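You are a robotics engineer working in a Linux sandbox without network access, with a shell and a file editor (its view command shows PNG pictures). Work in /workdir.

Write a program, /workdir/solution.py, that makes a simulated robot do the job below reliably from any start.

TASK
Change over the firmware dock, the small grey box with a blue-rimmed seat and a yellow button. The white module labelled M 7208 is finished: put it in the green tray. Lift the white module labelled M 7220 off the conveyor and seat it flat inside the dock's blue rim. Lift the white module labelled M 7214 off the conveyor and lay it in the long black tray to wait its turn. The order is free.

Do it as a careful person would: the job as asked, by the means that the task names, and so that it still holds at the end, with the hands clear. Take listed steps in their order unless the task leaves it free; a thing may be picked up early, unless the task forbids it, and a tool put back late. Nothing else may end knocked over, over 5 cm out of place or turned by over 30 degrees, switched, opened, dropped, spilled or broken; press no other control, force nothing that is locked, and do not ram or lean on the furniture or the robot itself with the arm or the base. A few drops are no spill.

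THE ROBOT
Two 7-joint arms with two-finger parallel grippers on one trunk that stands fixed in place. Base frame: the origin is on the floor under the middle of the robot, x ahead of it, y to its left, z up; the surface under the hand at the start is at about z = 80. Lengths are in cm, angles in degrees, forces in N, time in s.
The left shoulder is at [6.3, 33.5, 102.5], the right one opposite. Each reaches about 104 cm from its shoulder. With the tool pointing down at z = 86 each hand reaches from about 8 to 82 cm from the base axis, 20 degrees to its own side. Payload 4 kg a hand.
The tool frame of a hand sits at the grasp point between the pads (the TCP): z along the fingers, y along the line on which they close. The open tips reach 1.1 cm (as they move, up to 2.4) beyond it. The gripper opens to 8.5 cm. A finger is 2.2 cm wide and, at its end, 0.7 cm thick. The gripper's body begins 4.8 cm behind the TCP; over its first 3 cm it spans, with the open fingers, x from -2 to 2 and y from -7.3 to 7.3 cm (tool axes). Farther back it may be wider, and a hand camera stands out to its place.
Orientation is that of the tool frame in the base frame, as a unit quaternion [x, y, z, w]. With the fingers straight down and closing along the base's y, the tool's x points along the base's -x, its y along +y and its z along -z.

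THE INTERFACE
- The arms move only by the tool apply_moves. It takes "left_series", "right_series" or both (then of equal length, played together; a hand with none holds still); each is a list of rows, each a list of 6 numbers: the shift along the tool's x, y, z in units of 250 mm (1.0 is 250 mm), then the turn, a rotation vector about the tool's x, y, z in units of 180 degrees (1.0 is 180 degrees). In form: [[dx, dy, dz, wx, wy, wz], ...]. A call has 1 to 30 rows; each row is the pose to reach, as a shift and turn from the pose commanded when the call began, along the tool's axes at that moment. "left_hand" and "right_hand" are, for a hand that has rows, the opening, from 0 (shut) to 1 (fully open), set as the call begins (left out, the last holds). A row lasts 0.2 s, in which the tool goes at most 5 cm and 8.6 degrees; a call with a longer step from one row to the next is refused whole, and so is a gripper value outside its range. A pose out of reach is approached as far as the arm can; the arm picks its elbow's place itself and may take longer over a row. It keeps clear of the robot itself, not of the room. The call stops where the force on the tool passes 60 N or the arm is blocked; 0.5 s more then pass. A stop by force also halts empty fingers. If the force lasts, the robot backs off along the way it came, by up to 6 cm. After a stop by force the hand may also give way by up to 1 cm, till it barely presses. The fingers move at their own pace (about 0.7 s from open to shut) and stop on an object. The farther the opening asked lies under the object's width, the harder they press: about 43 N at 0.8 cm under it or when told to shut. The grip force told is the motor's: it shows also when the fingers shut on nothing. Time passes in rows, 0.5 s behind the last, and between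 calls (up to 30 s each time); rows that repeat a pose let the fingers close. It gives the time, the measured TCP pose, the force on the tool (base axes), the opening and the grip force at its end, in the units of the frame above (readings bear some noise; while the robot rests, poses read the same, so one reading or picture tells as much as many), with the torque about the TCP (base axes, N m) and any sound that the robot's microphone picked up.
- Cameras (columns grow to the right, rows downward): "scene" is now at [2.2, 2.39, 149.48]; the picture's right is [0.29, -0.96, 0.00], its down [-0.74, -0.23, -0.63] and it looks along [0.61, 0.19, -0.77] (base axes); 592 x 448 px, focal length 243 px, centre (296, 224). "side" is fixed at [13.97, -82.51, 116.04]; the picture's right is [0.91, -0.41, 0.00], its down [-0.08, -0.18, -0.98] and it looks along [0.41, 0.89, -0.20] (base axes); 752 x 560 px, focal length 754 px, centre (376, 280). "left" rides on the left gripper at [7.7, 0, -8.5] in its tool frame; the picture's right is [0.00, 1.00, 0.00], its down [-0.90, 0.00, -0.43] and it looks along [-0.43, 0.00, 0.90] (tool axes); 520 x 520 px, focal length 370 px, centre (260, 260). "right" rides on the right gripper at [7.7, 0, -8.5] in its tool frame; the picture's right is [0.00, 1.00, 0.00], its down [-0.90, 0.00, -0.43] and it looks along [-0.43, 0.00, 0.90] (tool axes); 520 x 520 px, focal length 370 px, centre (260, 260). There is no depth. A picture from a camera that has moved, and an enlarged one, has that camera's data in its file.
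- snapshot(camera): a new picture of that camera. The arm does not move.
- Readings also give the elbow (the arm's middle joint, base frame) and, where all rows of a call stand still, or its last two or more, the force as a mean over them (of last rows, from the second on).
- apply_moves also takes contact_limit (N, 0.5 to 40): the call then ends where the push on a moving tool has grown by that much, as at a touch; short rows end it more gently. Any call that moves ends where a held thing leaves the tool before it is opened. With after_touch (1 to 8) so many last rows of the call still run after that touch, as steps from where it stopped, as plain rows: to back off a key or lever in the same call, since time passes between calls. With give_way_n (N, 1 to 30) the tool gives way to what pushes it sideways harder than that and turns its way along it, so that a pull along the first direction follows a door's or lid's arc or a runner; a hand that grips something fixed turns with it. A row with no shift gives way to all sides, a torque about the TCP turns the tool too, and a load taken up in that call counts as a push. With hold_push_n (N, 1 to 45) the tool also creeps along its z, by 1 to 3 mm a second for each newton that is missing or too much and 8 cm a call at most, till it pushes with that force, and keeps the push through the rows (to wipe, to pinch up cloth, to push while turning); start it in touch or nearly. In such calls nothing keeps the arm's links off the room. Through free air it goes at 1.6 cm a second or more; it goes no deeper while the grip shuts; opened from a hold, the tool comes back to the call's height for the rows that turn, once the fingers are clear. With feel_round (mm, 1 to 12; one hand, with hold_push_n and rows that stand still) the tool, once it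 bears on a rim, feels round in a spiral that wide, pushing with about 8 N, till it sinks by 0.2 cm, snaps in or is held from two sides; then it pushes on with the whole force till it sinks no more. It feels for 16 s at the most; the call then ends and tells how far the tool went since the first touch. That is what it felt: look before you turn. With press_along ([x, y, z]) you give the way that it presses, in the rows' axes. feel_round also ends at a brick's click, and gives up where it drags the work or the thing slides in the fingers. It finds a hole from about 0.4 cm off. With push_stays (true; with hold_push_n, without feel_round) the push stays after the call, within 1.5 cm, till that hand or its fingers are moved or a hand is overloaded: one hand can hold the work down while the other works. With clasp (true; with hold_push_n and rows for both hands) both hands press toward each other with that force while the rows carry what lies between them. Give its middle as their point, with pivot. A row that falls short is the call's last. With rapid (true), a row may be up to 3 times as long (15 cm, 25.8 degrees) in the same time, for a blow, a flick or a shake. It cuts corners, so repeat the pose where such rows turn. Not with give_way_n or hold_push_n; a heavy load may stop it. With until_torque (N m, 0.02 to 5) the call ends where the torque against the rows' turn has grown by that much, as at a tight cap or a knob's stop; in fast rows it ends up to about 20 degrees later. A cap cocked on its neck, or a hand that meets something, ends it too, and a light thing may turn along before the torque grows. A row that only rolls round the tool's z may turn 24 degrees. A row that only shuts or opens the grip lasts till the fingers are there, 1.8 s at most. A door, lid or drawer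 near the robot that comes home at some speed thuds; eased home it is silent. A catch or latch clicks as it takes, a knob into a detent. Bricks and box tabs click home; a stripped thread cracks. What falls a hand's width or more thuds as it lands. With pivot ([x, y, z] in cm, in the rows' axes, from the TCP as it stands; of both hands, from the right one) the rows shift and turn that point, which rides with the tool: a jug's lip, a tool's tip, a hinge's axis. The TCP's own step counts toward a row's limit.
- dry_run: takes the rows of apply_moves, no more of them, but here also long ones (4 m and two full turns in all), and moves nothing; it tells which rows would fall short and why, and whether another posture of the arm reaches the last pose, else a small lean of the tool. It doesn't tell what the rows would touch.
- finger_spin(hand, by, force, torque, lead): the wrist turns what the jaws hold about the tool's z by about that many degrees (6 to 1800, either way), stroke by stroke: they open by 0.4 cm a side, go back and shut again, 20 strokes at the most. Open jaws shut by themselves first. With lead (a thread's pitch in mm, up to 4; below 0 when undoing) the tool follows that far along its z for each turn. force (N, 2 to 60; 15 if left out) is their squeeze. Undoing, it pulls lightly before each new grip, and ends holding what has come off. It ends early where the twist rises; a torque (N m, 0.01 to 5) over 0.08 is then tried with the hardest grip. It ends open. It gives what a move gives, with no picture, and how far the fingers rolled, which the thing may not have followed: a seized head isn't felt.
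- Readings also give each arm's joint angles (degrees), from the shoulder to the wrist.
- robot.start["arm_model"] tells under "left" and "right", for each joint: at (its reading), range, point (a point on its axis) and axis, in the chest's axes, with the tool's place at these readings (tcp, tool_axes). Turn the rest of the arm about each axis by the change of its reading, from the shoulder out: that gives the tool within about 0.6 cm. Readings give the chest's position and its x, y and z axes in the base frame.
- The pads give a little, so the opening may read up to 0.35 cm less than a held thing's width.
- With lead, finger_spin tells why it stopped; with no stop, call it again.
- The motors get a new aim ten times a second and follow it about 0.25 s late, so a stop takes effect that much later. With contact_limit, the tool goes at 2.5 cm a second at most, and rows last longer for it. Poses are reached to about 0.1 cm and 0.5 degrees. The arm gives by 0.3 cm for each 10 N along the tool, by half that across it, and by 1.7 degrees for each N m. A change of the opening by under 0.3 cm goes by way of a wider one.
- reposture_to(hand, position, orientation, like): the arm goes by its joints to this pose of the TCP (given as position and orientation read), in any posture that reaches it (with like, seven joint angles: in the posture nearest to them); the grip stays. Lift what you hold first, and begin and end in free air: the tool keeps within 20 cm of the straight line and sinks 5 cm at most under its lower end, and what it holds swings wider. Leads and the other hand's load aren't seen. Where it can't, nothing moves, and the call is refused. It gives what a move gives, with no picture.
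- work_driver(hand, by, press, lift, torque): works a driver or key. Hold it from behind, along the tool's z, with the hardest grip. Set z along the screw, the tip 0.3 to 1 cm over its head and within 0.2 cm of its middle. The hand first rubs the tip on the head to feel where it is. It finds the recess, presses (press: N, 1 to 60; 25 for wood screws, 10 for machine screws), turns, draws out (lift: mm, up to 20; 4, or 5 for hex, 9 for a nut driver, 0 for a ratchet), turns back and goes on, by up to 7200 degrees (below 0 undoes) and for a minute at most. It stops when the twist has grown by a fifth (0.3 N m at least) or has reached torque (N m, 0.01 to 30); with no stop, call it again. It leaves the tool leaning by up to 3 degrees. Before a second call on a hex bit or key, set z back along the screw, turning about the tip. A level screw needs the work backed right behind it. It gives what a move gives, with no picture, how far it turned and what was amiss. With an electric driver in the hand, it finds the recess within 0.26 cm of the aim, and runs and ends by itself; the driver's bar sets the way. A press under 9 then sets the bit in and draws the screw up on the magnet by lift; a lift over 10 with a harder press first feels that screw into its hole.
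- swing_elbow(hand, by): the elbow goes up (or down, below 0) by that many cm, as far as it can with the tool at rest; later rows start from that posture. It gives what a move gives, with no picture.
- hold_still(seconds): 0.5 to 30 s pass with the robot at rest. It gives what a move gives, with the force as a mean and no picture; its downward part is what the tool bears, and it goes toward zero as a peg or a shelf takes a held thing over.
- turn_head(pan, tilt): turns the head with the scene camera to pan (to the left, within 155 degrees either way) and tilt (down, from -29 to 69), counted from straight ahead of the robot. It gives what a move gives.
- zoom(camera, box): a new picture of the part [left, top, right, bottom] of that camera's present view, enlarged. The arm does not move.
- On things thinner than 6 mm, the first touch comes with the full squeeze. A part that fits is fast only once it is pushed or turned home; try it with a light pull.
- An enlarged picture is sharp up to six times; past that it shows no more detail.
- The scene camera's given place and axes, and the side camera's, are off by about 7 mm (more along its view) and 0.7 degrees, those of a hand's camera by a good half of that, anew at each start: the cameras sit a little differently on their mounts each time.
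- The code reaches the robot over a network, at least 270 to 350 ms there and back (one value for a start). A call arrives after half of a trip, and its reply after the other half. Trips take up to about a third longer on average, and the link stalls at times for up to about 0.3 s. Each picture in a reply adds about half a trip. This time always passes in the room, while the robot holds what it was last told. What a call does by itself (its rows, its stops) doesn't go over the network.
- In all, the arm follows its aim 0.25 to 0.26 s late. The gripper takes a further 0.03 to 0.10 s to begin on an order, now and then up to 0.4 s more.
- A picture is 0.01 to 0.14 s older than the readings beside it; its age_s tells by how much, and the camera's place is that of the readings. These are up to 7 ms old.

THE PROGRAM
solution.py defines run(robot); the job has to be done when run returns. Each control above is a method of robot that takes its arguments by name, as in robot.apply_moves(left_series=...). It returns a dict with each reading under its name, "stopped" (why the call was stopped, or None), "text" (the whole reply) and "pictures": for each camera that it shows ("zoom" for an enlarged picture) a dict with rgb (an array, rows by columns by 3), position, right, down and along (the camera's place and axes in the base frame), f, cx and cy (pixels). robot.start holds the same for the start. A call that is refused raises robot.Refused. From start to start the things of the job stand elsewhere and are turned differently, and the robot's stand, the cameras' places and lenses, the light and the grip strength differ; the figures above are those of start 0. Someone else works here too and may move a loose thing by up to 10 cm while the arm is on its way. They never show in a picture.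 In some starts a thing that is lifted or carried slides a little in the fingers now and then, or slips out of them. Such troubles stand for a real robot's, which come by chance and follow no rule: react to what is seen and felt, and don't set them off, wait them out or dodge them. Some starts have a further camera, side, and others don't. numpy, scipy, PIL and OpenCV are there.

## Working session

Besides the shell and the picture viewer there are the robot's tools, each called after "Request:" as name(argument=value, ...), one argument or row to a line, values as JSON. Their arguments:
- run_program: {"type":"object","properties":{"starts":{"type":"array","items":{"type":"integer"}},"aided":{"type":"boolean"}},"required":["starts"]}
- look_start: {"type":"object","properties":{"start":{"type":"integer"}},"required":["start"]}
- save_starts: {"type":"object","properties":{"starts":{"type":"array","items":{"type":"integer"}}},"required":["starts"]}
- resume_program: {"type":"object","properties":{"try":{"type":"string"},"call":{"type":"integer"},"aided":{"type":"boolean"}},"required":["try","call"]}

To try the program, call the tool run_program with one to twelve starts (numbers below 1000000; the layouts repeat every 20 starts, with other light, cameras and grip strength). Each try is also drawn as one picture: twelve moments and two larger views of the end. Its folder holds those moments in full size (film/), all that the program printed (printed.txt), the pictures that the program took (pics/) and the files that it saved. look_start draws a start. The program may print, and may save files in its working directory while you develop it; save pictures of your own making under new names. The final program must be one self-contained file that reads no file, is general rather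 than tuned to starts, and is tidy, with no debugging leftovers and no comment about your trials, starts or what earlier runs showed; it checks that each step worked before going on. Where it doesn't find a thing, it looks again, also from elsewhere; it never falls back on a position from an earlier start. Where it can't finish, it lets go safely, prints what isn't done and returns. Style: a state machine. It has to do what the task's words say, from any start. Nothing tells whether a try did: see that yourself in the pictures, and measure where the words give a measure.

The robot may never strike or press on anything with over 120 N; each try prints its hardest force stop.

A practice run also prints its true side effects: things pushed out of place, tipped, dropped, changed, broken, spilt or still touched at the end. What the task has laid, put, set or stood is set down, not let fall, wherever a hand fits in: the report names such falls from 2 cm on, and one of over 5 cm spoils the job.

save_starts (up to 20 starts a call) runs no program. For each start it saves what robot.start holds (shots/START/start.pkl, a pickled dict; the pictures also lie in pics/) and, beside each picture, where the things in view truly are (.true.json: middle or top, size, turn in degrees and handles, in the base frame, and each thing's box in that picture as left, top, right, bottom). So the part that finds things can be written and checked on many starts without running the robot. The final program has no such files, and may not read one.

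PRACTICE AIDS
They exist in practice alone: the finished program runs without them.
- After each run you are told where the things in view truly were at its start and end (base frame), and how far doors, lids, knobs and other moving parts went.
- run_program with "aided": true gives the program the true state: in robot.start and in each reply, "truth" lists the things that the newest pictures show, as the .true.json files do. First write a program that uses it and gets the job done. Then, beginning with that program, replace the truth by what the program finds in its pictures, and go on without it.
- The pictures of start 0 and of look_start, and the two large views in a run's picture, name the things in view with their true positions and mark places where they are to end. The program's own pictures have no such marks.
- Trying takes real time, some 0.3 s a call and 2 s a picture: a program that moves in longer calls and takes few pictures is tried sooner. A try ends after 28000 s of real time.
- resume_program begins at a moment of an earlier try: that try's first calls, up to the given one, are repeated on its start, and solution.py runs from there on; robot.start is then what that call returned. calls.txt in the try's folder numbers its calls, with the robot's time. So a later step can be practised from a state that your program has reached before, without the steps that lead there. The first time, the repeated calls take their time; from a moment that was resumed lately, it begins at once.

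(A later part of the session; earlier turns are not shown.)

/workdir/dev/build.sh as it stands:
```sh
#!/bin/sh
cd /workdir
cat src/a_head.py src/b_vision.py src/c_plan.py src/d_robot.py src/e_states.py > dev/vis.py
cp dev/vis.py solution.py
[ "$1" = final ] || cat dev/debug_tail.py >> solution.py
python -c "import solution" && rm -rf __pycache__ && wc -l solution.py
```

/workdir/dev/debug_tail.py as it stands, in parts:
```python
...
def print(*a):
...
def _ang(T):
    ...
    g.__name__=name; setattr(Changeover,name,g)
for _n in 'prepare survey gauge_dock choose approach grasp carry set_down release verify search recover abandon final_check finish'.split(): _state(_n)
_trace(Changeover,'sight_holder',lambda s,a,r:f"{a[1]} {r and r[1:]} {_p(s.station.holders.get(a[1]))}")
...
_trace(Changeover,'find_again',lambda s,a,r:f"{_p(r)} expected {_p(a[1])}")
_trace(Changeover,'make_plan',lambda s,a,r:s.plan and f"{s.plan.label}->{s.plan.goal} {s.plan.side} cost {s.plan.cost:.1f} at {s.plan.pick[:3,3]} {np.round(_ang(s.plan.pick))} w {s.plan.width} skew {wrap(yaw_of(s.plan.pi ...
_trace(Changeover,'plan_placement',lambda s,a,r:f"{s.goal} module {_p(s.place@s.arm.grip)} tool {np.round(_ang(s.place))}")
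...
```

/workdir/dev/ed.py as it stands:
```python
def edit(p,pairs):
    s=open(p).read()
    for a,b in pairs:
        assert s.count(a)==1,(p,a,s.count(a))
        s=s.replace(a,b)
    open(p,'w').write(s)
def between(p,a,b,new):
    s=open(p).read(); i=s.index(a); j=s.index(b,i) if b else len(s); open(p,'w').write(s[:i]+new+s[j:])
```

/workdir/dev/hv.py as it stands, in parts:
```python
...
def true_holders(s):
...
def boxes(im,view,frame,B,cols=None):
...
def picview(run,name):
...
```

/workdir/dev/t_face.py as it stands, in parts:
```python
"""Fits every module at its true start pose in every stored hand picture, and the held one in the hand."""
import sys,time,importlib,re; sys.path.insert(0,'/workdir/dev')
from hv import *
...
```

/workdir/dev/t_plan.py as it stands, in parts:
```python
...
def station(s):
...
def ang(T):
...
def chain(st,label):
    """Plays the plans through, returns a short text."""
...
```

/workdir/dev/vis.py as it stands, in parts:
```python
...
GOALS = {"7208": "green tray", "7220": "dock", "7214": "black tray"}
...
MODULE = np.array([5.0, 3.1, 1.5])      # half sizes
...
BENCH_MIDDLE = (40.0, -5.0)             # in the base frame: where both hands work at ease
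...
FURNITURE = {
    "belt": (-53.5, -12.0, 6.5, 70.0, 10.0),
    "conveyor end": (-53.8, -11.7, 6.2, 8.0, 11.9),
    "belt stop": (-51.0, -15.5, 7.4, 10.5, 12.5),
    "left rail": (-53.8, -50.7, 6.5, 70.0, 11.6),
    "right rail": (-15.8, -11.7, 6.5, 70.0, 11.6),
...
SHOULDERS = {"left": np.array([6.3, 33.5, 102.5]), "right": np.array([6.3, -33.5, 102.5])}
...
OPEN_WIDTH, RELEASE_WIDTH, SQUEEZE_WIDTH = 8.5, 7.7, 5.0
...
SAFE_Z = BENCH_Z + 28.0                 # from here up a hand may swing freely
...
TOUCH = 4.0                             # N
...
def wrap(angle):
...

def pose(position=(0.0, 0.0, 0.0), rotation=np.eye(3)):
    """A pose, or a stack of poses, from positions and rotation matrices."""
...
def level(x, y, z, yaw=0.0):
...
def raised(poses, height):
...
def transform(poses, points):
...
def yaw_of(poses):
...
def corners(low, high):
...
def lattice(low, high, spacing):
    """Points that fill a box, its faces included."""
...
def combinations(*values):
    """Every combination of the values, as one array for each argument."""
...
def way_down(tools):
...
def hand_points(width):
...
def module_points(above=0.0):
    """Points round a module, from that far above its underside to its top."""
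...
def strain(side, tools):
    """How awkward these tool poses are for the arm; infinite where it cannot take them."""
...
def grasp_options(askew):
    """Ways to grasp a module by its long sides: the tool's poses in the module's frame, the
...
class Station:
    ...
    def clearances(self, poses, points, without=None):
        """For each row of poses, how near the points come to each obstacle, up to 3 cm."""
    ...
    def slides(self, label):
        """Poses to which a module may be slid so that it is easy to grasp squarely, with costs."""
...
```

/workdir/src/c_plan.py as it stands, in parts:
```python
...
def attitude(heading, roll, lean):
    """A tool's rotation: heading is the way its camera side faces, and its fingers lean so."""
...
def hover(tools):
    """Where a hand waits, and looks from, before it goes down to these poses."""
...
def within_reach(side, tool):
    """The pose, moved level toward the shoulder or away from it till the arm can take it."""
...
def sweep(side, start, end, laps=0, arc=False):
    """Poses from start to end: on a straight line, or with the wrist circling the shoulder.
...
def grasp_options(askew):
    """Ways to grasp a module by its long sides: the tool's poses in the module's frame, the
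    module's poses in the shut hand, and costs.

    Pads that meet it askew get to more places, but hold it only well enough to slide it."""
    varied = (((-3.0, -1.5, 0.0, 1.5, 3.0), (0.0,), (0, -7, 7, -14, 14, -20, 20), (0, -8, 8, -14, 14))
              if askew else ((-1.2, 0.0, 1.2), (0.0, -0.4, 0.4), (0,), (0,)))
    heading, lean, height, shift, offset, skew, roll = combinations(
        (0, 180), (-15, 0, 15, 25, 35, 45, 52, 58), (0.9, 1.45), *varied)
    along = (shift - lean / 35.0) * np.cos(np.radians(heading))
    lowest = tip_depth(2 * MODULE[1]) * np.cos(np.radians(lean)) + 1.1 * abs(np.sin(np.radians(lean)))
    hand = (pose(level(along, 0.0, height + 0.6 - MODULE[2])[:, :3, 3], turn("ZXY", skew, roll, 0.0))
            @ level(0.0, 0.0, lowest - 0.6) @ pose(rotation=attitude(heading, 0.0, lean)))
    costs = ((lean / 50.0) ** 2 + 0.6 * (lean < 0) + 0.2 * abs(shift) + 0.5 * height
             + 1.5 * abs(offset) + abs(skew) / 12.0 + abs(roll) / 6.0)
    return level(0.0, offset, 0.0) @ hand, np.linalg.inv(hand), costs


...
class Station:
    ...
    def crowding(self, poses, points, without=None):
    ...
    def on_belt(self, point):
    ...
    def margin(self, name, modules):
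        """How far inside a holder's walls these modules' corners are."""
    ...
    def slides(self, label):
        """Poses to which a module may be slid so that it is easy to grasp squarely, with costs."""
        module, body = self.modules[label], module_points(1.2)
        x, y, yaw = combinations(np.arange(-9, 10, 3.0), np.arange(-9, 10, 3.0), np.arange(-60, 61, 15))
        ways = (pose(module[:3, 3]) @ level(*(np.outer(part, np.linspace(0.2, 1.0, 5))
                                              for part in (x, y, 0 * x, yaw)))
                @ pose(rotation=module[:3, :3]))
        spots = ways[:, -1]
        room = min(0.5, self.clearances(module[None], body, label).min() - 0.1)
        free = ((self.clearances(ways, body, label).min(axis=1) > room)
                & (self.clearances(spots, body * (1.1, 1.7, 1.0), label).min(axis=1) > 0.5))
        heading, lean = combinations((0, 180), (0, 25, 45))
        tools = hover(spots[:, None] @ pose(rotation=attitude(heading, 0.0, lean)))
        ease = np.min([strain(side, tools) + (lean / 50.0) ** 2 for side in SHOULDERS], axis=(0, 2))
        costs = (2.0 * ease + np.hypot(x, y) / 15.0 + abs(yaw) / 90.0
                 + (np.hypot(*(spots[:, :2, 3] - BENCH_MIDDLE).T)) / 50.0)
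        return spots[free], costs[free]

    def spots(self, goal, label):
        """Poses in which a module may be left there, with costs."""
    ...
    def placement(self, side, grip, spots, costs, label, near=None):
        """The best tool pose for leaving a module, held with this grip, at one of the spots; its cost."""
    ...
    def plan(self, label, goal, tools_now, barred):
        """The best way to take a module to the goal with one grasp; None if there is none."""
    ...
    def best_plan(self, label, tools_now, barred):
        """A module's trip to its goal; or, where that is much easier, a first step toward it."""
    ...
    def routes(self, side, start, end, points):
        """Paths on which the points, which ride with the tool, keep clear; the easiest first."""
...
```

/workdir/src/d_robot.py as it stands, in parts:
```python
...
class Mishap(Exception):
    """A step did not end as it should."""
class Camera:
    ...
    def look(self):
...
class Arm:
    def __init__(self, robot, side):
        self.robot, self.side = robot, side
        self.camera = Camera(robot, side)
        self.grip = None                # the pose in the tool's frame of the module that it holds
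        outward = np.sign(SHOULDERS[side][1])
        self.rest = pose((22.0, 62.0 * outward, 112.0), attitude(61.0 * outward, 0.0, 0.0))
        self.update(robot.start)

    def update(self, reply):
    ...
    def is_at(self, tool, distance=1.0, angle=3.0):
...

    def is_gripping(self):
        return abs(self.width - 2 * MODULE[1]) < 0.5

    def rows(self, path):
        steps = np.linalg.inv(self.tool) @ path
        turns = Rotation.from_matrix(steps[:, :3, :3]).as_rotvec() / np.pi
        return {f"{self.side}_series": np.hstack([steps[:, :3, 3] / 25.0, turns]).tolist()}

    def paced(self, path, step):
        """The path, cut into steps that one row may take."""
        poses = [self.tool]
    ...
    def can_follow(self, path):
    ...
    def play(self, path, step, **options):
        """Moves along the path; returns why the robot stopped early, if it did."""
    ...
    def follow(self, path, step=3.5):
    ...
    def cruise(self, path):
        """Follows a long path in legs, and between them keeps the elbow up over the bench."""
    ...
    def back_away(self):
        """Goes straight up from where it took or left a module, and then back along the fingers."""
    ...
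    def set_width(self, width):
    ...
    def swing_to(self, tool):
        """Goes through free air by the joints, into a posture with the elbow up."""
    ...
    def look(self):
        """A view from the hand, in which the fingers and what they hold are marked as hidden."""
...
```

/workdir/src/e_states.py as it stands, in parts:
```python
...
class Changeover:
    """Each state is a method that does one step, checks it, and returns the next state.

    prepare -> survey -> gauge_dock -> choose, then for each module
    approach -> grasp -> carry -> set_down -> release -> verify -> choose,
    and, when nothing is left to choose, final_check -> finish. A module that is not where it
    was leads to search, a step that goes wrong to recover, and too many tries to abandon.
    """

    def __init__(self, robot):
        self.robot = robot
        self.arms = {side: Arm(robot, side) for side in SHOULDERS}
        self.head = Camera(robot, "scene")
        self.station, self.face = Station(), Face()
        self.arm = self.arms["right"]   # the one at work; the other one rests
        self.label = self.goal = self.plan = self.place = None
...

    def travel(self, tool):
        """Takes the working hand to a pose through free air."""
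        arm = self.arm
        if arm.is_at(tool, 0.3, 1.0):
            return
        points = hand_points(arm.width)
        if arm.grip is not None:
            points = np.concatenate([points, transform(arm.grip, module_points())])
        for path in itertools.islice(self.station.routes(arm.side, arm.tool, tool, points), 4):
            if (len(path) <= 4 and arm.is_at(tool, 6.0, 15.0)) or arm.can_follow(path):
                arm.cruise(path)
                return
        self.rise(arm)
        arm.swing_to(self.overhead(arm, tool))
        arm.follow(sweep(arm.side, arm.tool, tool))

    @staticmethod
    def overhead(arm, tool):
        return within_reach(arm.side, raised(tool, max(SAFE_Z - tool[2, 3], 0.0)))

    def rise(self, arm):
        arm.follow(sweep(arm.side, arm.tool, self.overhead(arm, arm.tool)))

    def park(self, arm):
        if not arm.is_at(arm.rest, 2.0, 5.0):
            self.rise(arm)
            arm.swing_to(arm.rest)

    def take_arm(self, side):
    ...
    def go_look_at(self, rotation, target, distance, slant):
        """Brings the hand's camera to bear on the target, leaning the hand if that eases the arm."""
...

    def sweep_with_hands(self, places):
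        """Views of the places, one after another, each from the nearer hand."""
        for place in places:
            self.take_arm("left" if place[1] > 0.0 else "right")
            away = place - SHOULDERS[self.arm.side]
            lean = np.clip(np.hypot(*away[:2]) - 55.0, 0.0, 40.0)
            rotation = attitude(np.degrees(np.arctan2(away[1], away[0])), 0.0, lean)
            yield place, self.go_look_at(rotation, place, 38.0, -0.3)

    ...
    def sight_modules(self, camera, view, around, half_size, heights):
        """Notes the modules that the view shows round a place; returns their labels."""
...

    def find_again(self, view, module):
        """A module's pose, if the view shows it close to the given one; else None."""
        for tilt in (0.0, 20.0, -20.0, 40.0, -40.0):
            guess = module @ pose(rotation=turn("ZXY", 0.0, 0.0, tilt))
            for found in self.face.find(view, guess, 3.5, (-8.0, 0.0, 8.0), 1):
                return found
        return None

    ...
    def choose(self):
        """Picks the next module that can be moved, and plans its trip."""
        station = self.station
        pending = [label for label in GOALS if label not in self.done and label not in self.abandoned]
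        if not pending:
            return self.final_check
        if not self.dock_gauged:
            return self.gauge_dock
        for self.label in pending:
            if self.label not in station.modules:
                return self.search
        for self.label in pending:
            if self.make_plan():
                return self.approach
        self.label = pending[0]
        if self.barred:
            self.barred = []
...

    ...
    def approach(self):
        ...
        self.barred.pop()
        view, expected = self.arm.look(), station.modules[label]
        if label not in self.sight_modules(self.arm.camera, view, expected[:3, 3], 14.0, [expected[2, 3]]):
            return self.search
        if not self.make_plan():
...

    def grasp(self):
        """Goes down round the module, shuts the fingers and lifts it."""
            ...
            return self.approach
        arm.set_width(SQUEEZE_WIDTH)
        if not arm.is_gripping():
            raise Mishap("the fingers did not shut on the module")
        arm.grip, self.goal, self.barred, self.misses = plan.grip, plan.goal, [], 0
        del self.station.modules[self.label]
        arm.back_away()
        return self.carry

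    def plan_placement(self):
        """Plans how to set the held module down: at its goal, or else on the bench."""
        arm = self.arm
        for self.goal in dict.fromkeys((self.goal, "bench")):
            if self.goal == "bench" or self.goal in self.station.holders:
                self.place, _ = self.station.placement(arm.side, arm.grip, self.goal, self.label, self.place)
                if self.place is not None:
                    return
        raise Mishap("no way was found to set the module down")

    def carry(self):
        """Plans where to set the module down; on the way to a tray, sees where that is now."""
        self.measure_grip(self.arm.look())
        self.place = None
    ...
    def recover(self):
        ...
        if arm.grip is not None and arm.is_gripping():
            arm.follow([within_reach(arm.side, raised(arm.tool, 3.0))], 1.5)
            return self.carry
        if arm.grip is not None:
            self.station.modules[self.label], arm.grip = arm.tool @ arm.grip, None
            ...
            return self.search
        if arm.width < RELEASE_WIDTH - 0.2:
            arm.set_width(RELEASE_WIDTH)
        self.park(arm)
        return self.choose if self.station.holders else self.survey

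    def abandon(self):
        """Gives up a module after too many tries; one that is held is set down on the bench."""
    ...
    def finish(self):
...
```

```bash
cd /workdir; cat > /tmp/t7.py <<'EOF'
import sys; sys.path.insert(0,'dev')
from t_plan import *
st,belt=station(7); del st.modules['7208']
st.modules['7220'],st.modules['7214']=belt
m=belt[0]; D=np.linalg.inv(st.holders['dock'])
print((D@m)[:3,3],yaw_of(D@m)); print(transform(D@m,corners(-MODULE,MODULE))[::2])
names=['bench']+list(FURNITURE)
c=st.clearances(m[None],module_points(1.2),'7220')[0]; print({n:round(x,2) for n,x in zip(names,c) if x<3})
sp,co=st.slides('7220'); print(len(sp),co.min())
for askew in (False,True):
    picks,grips,gc=grasp_options(askew); picks=m@picks; ways=way_down(picks)
    for side in SHOULDERS:
        cost=gc+strain(side,ways[:,[0,2,3]]).max(axis=1); idx=np.argsort(cost); idx=idx[np.isfinite(cost[idx])][:1500]
        for w in (7.0,7.3,7.7,8.5):
            if not len(idx): continue
            cl=np.concatenate([st.clearances(ways[idx[k:k+50]],hand_points(w)) for k in range(0,len(idx),50)])
            b=np.argsort(-cl.min(axis=1))[:3]
            print(askew,side,w,len(idx),[(round(cl[i].min(),2),(names+['?']*30)[cl[i].argmin()],ang(np.linalg.inv(m)@picks[idx[i]]).round().tolist(),round(cost[idx[i]],1)) for i in b])
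EOF
python /tmp/t7.py | sed 's/np.float64//g'
```

```text
[-23.9  14.7  91.5] 11.999999999999995
[[-28.1  10.6  90. ]
 [-29.4  16.7  90. ]
 [-18.4  12.7  90. ]
 [-19.7  18.8  90. ]]
{'belt': (1.2), 'conveyor end': (2.63), 'belt stop': (0.13), 'right rail': (2.56)}Traceback (most recent call last):
  File "/tmp/t7.py", line 9, in <module>
    sp,co=st.slides('7220'); print(len(sp),co.min())
                                           ~~~~~~^^
    return umr_minimum(a, axis, None, out, keepdims, initial, where)
ValueError: zero-size array to reduction operation minimum which has no identity
```

```bash
cd /workdir; grep -n "snapshot\|== grasp\|make_plan\|stopped" runs/006_start47/trace.txt | cut -c1-200 | sed -n 14,50p; ls runs/006_start47/pics | grep png | tr '\n' ' '
```

```text
91:   make_plan 7220->dock left cost 12.2 at [69.51 -2.18 93.55] [-63. -14.  35.] w 8.5 skew 15 8.8s
98:   [42] snapshot t=116.7 left 
103:   make_plan 7220->dock right cost 11.7 at [70.4  -4.07 93.52] [87.  8. 45.] w 8.5 skew -15 7.6s
110:   [48] snapshot t=139.4 right 
116:   make_plan 7220->dock right cost 10.9 at [70.12 -2.54 93.58] [87.  8. 35.] w 8.5 skew -15 8.5s
117:== grasp 7220 green tray
122:   [53] snapshot t=157.6 right 
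133:   make_plan 7220->dock right cost 11.4 at [70.12 -2.54 93.58] [87.  8. 35.] w 8.5 skew -15 12.7s
138:   [62] snapshot t=188.5 right 
145:   make_plan 7220->dock right cost 10.6 at [70.38 -3.68 93.58] [86.  8. 35.] w 8.5 skew -15 12.8s
146:== grasp 7220 green tray
152:   [68] snapshot t=211.3 right 
163:   make_plan 7220->dock right cost 11.3 at [70.38 -3.68 93.58] [86.  8. 35.] w 8.5 skew -15 12.3s
168:   [77] snapshot t=241.6 right 
175:   make_plan 7220->dock left cost 8.7 at [70.08 -1.62 93.58] [-80.  -8.  35.] w 8.5 skew 0 9.4s
182:   [83] snapshot t=266.9 left 
187:   make_plan 7220->dock left cost 8.0 at [70.03 -1.71 93.58] [-79.  -8.  35.] w 8.5 skew 0 7.2s
188:== grasp 7220 green tray
191:   [86] apply_moves t=282.4 left n=8 [70.06 -1.73 95.12] [-79.   -7.8  35.1] w=8.51 F=[-0.4, 0.3, 0.4] j=[  3  61 -38  42  -1  69  57] e=123 stopped in row 7 (left hand): the force on the tool cha
192:   [87] snapshot t=282.4 left 
197:   [90] snapshot t=286.8 left 
201:   make_plan 7220->dock left cost 4.5 at [71.89  6.06 93.68] [-76.   4.  23.] w 7.7 skew 0 1.7s
205:   [93] snapshot t=293.2 left 
212:   make_plan 7220->dock left cost 3.9 at [71.94  6.02 93.6 ] [-75.   0.  35.] w 7.7 skew 0 0.9s
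213:== grasp 7220 green tray
219:   [99] snapshot t=304.3 left 
225:   [102] snapshot t=308.9 left 
233:   [106] snapshot t=314.8 left 
239:   [109] apply_moves t=321.4 left n=8 [ 55.14 -23.22  86.25] [-90.3  -0.8  35.1] w=6.2 F=[-0.5, 1.4, 0.9] j=[ 23  61 -35  61   3  42  52] e=123 stopped in row 6 (left hand): the force on the tool 
240:   [110] snapshot t=321.4 left 
247:   [113] snapshot t=325.9 left 
253:   make_plan 7214->black tray left cost 2.0 at [81.64  5.95 93.05] [-7.  0. 35.] w 7.7 skew 0 1.4s
258:   [117] snapshot t=335.8 left 
263:   make_plan 7214->black tray left cost 1.4 at [81.65  5.97 93.05] [-7.  0. 35.] w 7.7 skew 0 1.4s
264:== grasp 7214 dock
267:   [120] snapshot t=344.1 left 
273:   [123] snapshot t=348.5 left 
000_left.png 000_right.png 000_scene.png 000_side.png 006_scene.png 007_zoom.png 009_zoom.png 014_right.png 020_right.png 026_right.png 030_right.png 035_right.png 039_right.png 044_right.png 048_right.png 057_left.png 065_right.png 071_right.png 082_right.png 089_right.png 100_right.png 107_left.png 112_left.png 115_left.png 118_left.png 125_left.png 128_left.png 133_left.png 137_left.png 140_left.png 145_left.png 148_left.png 152_left.png 156_left.png 158_left.png 162_left.png 166_left.png 169_scene.png 170_zoom.png 171_zoom.png 172_zoom.png 
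```

```bash
cd /workdir; cat > /tmp/v.py <<'EOF'
import sys; sys.path.insert(0,'dev')
from hv import *
run='runs/006_start47'; ims=[]
for n in ('057_left','065_right','107_left','112_left'):
    v=picview(run,n); im=v.picture['rgb'].copy()
    D=true_holders(7)['dock']
    boxes(im,v,D,[V.FURNITURE[k] for k in('belt stop','conveyor end','right rail','sensor')])
    ims.append(im)
cv2.imwrite('view/a.png',cv2.resize(np.vstack([np.hstack(ims[:2]),np.hstack(ims[2:])]),None,fx=1.3,fy=1.3)[...,::-1])
EOF
python /tmp/v.py
```

```text
(no output)
```

View /workdir/view/a.png

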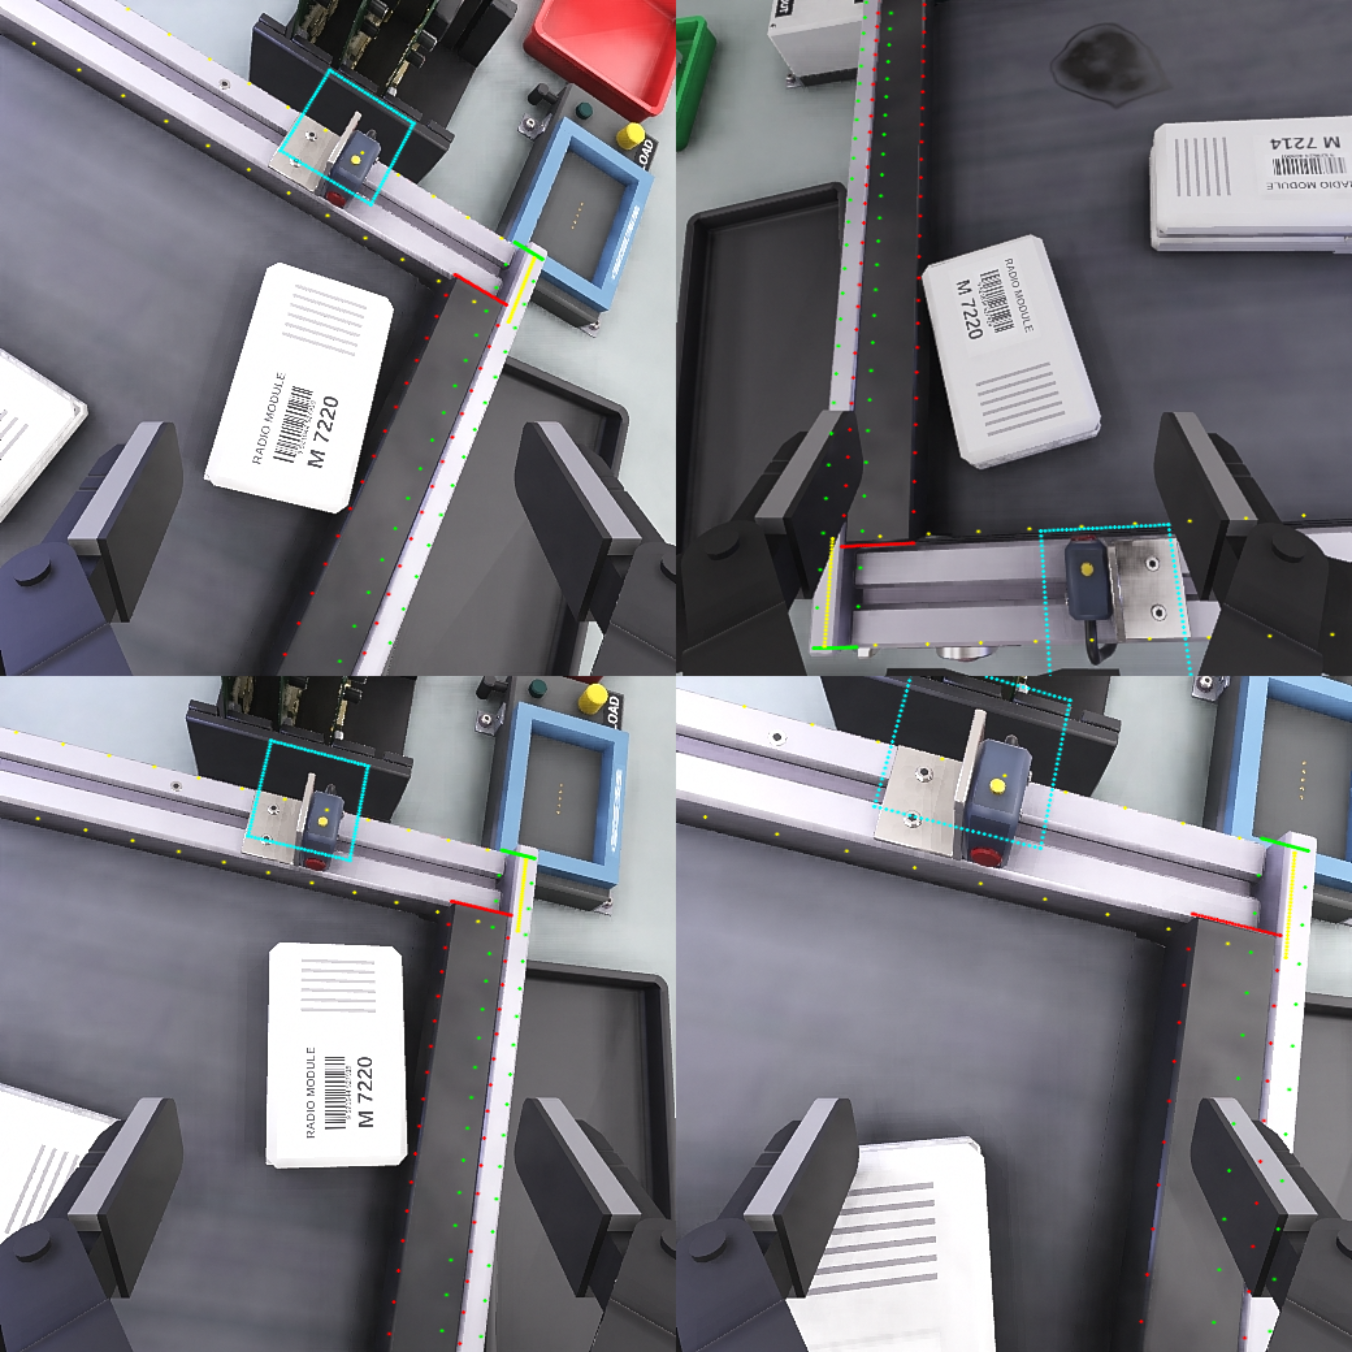

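```bash
cd /workdir; cat > /tmp/e3.py <<'EOF'
import sys; sys.path.insert(0,'/workdir/dev')
from ed import *
P='src/c_plan.py'
between(P,'    varied = (((-3.0','    along = (shift','''    varied = (((0.9, 1.45, 2.0), (0.0,), (0, -7, 7, -14, 14, -20, 20), (0, -8, 8, -14, 14))
              if askew else ((0.9, 1.45), (0.0, -0.4, 0.4), (0,), (0,)))
    heading, lean, shift, height, offset, skew, roll = combinations(
        (0, 180), (-15, 0, 15, 25, 35, 45, 52, 58), (-2.4, -1.2, 0.0, 1.2, 2.4), *varied)
''')
edit(P,[('0.6 * (lean < 0) + 0.2 * abs(shift) + 0.5 * height','0.6 * (lean < 0) + (shift / 2.0) ** 2 + 0.5 * height')])
between(P,'        free = ((self.clearances(ways, body','        heading, lean = combinations((0, 180), (0, 25, 45))','''        free = self.clearances(ways, body, label).min(axis=1) > room
''')
between(P,'        costs = (2.0 * ease','        return spots[free], costs[free]\n\n    def spots','''        costs = (2.0 * ease + self.crowding(spots, lattice((-2.5, -4.9, 0.0), (2.5, 4.9, 1.5), 1.3), label)
                 + np.hypot(x, y) / 15.0 + abs(yaw) / 90.0
                 + np.hypot(*(spots[:, :2, 3] - BENCH_MIDDLE).T) / 50.0)
''')
edit(P,[('combinations(np.arange(-9, 10, 3.0), np.arange(-9, 10, 3.0), np.arange(-60, 61, 15))','combinations(np.arange(-8, 9, 2.0), np.arange(-8, 9, 2.0), np.arange(-60, 61, 15))')])
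EOF
python /tmp/e3.py; dev/build.sh
cat > dev/t_rand.py <<'EOF'
import sys; sys.path.insert(0,'dev')
from t_plan import *
rng=np.random.default_rng(int(sys.argv[1])); n=0; kinds=Counter()
while n<int(sys.argv[2]):
    s=rng.integers(20); st,belt=station(s); del st.modules['7208']; k=rng.integers(2)
    a=rng.uniform(0,2*np.pi); r=rng.uniform(3,10); m=belt[k]
    m=level(m[0,3]+r*np.cos(a),m[1,3]+r*np.sin(a),91.5,yaw_of(m)+rng.uniform(-20,20))
    st.modules['7220'],st.modules['7214']=m,belt[1-k]
    c=st.clearances(m[None],module_points(1.2),'7220').min()
    if c<0.2 or not st.on_belt(m[:3,3]): continue
    n+=1; t=chain(st,'7220')
    if 'NONE' in t or 'LOOP' in t:
        del st.modules['7214']; t+='  || alone: '+chain(st,'7220')
    kinds[' '.join(x.split(':')[0] for x in t.split(' > '))[:12]]+=1
    if 'aside' in t or 'NONE' in t or 'LOOP' in t: print(s,m[:2,3],round(float(yaw_of(m))),'gap %.1f'%c,t,flush=True)
print(kinds)
EOF
(python dev/t_plan.py 7 8 9 14 15 1 5 > /tmp/p1.txt 2>&1; python dev/t_rand.py 1 40 >> /tmp/p1.txt 2>&1 )&  python dev/t_rand.py 2 70 > /tmp/p2.txt 2>&1; wait; cat /tmp/p1.txt /tmp/p2.txt | grep -E "aside|NONE|LOOP|off|Error|line|Counter| c([6-9]|1[0-9])\." 
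```

```text
1621 solution.py
7 [69.7 -1.6] -78 dock:l c7.5 l35 d65 off 13s
7 [69.7 -1.6] -78       black:l c5.7 l35 d65 off 1s
8 [80.3  8.6] -94 aside:r c7.4 l58 d71 k-7 r0 by [0. 0.] -30 24s > dock:r c4.6 l45 d66 1s
8 [80.3  8.6] -94       aside:r c7.4 l58 d71 k-7 r0 by [0. 0.] -30 22s > black:r c3.9 l35 d71 1s
9 [87.3 -2.9] 79 aside:r c8.4 l58 d68 k-20 r0 by [0. 0.] -60 9s > dock:r c4.8 l45 d65 1s
9 [87.3 -2.9] 79       aside:r c8.4 l58 d68 k-20 r0 by [0. 0.] -60 10s > black:r c3.6 l45 d65 1s
14 [69.2 -9.7] 177 dock:r c5.8 l15 d62 off 1s
14 [69.2 -9.7] 177       black:r c4.2 l15 d62 off 2s
15 [88.7  0.5] -67 bench:l c6.4 l58 d71 14s > dock:r c3.5 l-0 d47 3s
15 [88.7  0.5] -67       black:l c7.7 l58 d71 off 14s
1 [71.1  3. ] 98 dock:r c6.5 l52 d70 3s
5 [82.2 20. ] -74 dock:l c6.9 l52 d71 1s
9 [84.7 14.9] -106 gap 1.2 aside:r c7.4 l58 d69 k-14 r0 by [-6.  0.] -60 7s > dock:r c4.9 l45 d67 2s
12 [ 87.9 -13.6] 74 gap 1.2 aside:r c7.4 l52 d68 k-20 r0 by [-8.  0.] -60 10s > dock:r c3.7 l25 d65 1s
9 [88.6 11.8] -109 gap 1.2 aside:r c8.8 l58 d71 k-14 r0 by [-8.  2.] -60 5s > dock:r c5.1 l45 d68 1s
15 [88.9  5.3] -84 gap 1.2 aside:l c9.9 l58 d71 k20 r0 by [ 0. -2.] 60 5s > dock:l c4.3 l45 d66 0s
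8 [78.3 13.4] -91 gap 0.5 aside:l c6.6 l45 d68 k14 r0 by [ 0. -2.] 45 18s > dock:l c4.2 l35 d62 1s
15 [94.5  8.4] -71 gap 1.2 aside:l c9.9 l58 d72 k20 r0 by [-2.  0.] 60 2s > dock:l c4.6 l45 d68 0s
2 [100.   16.8] 136 gap 1.2 aside:l c8.7 l58 d71 k7 r0 by [-6.  0.] 45 5s > bench:l c3.2 l45 d68 1s > dock:r c3.5 l-0 d45 2s
Counter({'dock': 25, 'bench dock': 8, 'aside dock': 6, 'aside bench ': 1})
15 [92.7  0.7] -79 gap 1.2 aside:l c11.2 l58 d71 k20 r8 by [-4.  0.] 60 2s > dock:l c4.4 l45 d67 1s
9 [87.   3.4] 92 gap 1.2 aside:l c10.0 l52 d70 k20 r8 by [-8.  0.] 60 5s > dock:r c6.3 l52 d71 1s
8 [84.1 10.3] -100 gap 1.2 aside:r c8.0 l58 d69 k-14 r0 by [-6.  2.] -60 10s > dock:r c4.6 l45 d64 1s
5 [81.9 16.6] -82 gap 1.2 aside:l c6.4 l45 d69 k14 r0 by [-6. -2.] 30 11s > dock:l c3.9 l25 d65 1s
10 [96.3  3.7] -55 gap 1.2 aside:l c8.6 l58 d70 k14 r0 by [-6.  0.] 45 5s > dock:l c4.5 l45 d68 1s
2 [100.  12.] 126 gap 1.2 aside:l c9.9 l58 d71 k20 r0 by [-6.  2.] 45 3s > bench:l c3.2 l45 d68 1s > dock:r c3.5 l-0 d45 2s
5 [84.2 15.1] -82 gap 1.2 aside:l c7.0 l45 d71 k14 r0 by [-8. -2.] 30 8s > dock:l c3.9 l25 d65 1s
Counter({'dock': 39, 'bench dock': 24, 'aside dock': 6, 'aside bench ': 1})
```

```bash
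cd /workdir; cat > /tmp/e4.py <<'EOF'
import sys; sys.path.insert(0,'/workdir/dev')
from ed import *
P='src/c_plan.py'
edit(P,[('''/ 50.0)
        return spots[free], costs[free]
''','''/ 50.0)
        best = np.argsort(costs[free])[:80]
        return spots[free][best], costs[free][best]
''')])
P='src/d_robot.py'
edit(P,[('''        turns = Rotation.from_matrix(steps[:, :3, :3]).as_rotvec() / np.pi
''','''        turns = Rotation.from_matrix(steps[:, :3, :3]).as_rotvec() / np.pi
        for row in range(1, len(turns)):
            if np.linalg.norm(turns[row] - turns[row - 1]) > 1.0:      # the turn has passed 180 degrees
                turns[row] *= 1.0 - 2.0 / np.linalg.norm(turns[row])
'''),
('''attitude(61.0 * outward, 0.0, 0.0))
''','''attitude(61.0 * outward, 0.0, 0.0))
        self.ready = pose((48.0, 28.0 * outward, SAFE_Z), attitude(0.0, 0.0, 0.0))
'''),
('''    def is_gripping(self):
        return abs(self.width - 2 * MODULE[1]) < 0.5
''','''    def is_gripping(self, slack=0.5):
        return -0.5 < self.width - 2 * MODULE[1] < slack
''')])
P='src/e_states.py'
between(P,'    def travel(self, tool):','    @staticmethod\n    def overhead','''    def take_route(self, tool):
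        """Takes the working hand to a pose on a planned path; tells whether there was one."""
        arm = self.arm
        if arm.is_at(tool, 0.3, 1.0):
            return True
        points = hand_points(arm.width)
        if arm.grip is not None:
            points = np.concatenate([points, transform(arm.grip, module_points())])
        for path in itertools.islice(self.station.routes(arm.side, arm.tool, tool, points), 4):
            if (len(path) <= 4 and arm.is_at(tool, 6.0, 15.0)) or arm.can_follow(path):
                arm.cruise(path)
                return True
        return False

    def travel(self, tool):
        """Takes the working hand to a pose through free air, by way of an easy posture if need be."""
        arm = self.arm
        if self.take_route(tool):
            return
        if not self.take_route(arm.ready):
            self.rise(arm)
        arm.swing_to(arm.ready)
        if not self.take_route(tool):
            arm.swing_to(self.overhead(arm, tool))
            arm.follow(sweep(arm.side, arm.tool, tool))

''')
edit(P,[('''    def find_again(self, view, module):''','''    def sight_module(self, view):
        """Sees with the hand's camera where the module at hand lies; tells whether it was seen."""
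        expected = self.station.modules[self.label][:3, 3]
        return self.label in self.sight_modules(self.arm.camera, view, expected, 14.0, [expected[2]])

    def find_again(self, view, module):''')])
between(P,'''        self.label = pending[0]
        if self.barred:''','    def grasp(self):','''        self.label, self.barred = pending[0], []
        return self.look_closer

    def look_closer(self):
        """Has a near look at a module for which no way was found."""
        if self.visits["look_closer", self.label] > 3:
            self.abandoned[self.label] = "no way was found to move it"
            return self.choose
        _, view = next(self.sweep_with_hands([self.station.modules[self.label][:3, 3]], 24.0))
        return self.choose if self.sight_module(view) else self.search

    def make_plan(self):
        """Plans the module's next trip, unless its place is still taken; tells whether there is one."""
        station, label = self.station, self.label
        if GOALS[label] == "dock" and any(station.margin("dock", other) > -5.0
                                          for name, other in station.modules.items() if name != label):
            return False
        self.plan = station.best_plan(label, {side: arm.tool for side, arm in self.arms.items()}, self.barred)
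        return self.plan is not None

    def approach(self):
        """Goes over the module, sees where it lies now, and plans again on that."""
        self.take_arm(self.plan.side)
        self.barred.append((self.plan.side, self.plan.pick))
        self.travel(hover(self.plan.pick))
        self.barred.pop()
        if not self.sight_module(self.arm.look()):
            return self.search
        if not self.make_plan():
            return self.choose
        near = self.plan.side == self.arm.side and self.arm.is_at(hover(self.plan.pick), 6.0, 30.0)
        return self.grasp if near else self.approach

''')
between(P,'''        arm.set_width(SQUEEZE_WIDTH)
''','    def plan_placement(self):','''        arm.set_width(SQUEEZE_WIDTH)
        if not arm.is_gripping(1.4 if plan.goal == "aside" else 0.15):
            raise Mishap("the fingers did not shut on the module as they should")
        self.goal, self.barred, self.misses = plan.goal, [], 0
        if plan.goal == "aside":
            return self.slide
        arm.grip = plan.grip
        del self.station.modules[self.label]
        arm.back_away()
        return self.carry

    def slide(self):
        """Slides the pinched module to where it can be grasped squarely, and lets go."""
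        arm = self.arm
        arm.play([raised(self.plan.place, 0.2)], 0.5, contact_limit=3.0 * TOUCH)
        self.station.modules[self.label] = arm.tool @ self.plan.grip
        arm.set_width(OPEN_WIDTH)
        arm.back_away()
        return self.choose if self.sight_module(arm.look()) else self.search

''')
edit(P,[('''                self.place, _ = self.station.placement(arm.side, arm.grip, self.goal, self.label, self.place)
''','''                spots = self.station.spots(self.goal, self.label)
                self.place, _ = self.station.placement(arm.side, arm.grip, *spots, self.label, self.place)
'''),
('''    def sweep_with_hands(self, places):''','''    def sweep_with_hands(self, places, distance=38.0):'''),
('''self.go_look_at(rotation, place, 38.0, -0.3)''','''self.go_look_at(rotation, place, distance, -0.3)'''),
('''        view, expected = self.arm.look(), station.modules[label]
        if label not in self.sight_modules(self.arm.camera, view, expected[:3, 3], 12.0, [expected[2, 3]]):
''','''        view = self.arm.look()
        if not self.sight_module(view):
'''),
('''            arm.follow([within_reach(arm.side, raised(arm.tool, 3.0))], 1.5)
            return self.carry
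''','''            self.rise(arm)
            return self.carry
'''),
('''        if arm.width < RELEASE_WIDTH - 0.2:
            arm.set_width(RELEASE_WIDTH)
        self.park(arm)
''','''        if arm.width < RELEASE_WIDTH - 0.2:
            arm.set_width(self.plan.width)
        self.park(arm)
'''),
('''    and, when nothing is left to choose, final_check -> finish. A module that is not where it
    was leads to search, a step that goes wrong to recover, and too many tries to abandon.
''','''    and, when nothing is left to choose, final_check -> finish. A module that cannot be grasped
    squarely leads to slide, one that cannot be got at to look_closer, one that is not where it
    was to search, a step that goes wrong to recover, and too many tries to abandon.
''')])
edit('dev/debug_tail.py',[("choose approach grasp carry","choose look_closer approach grasp slide carry"),
('''f"{s.plan.label}->{s.plan.goal} {s.plan.side} cost {s.plan.cost:.1f} at {s.plan.pick[:3,3]} {np.round(_ang(s.plan.pick))} w {s.plan.width} skew {wrap(yaw_of(s.plan.pick@s.plan.grip)-yaw_of(s.station.modules[s.plan.label])):.0f}"''',
 '''f"{s.label}->{s.plan.goal} {s.plan.side} cost {s.plan.cost:.1f} at {s.plan.pick[:3,3]} {np.round(_ang(s.plan.pick))} w {s.plan.width} skew {(_ang(s.plan.pick)[0]-yaw_of(s.station.modules[s.label])+90)%180-90:.0f}"'''),
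('lambda s,a,r:s.plan and f"','lambda s,a,r:r and f"')])
EOF
python /tmp/e4.py; dev/build.sh; grep -n "def recover" -A20 src/e_states.py
```

```text
1650 solution.py
435:    def recover(self):
436-        """Gets the hand into free air after a setback, and goes on from what it then holds."""
437-        arm = self.arm
438-        arm.update(self.robot.hold_still(seconds=0.5))
439-        if arm.grip is not None and arm.is_gripping():
440-            self.rise(arm)
441-            return self.carry
442-        if arm.grip is not None:
443-            self.station.modules[self.label], arm.grip = arm.tool @ arm.grip, None
444-            arm.set_width(OPEN_WIDTH)
445-            return self.search
446-        if arm.width < RELEASE_WIDTH - 0.2:
447-            arm.set_width(self.plan.width)
448-        self.park(arm)
449-        return self.choose if self.station.holders else self.survey
450-
451-    def abandon(self):
452-        """Gives up a module after too many tries; one that is held is set down on the bench."""
453-        arm = self.arm
454-        if self.label is None or self.label in self.abandoned:
455-            return self.finish
```

```bash
cd /workdir; cat > /tmp/e5.py <<'EOF'
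import sys; sys.path.insert(0,'/workdir/dev')
from ed import *
P='src/e_states.py'
between(P,'    @staticmethod\n    def overhead','    def park(','''    @staticmethod
    def rise(arm):
        heights = np.arange(SAFE_Z - arm.tool[2, 3], 0.0, -3.0)[::-1]
        arm.follow([within_reach(arm.side, raised(arm.tool, height)) for height in heights])

''')
edit(P,[('''            arm.swing_to(self.overhead(arm, tool))
''','''            arm.swing_to(within_reach(arm.side, raised(tool, max(SAFE_Z - tool[2, 3], 0.0))))
'''),
('''        self.label, self.barred = pending[0], []
''','''        self.label, self.barred = min(pending, key=lambda label: self.visits["look_closer", label]), []
''')])
EOF
python /tmp/e5.py; dev/build.sh
```

```text
1648 solution.py
```

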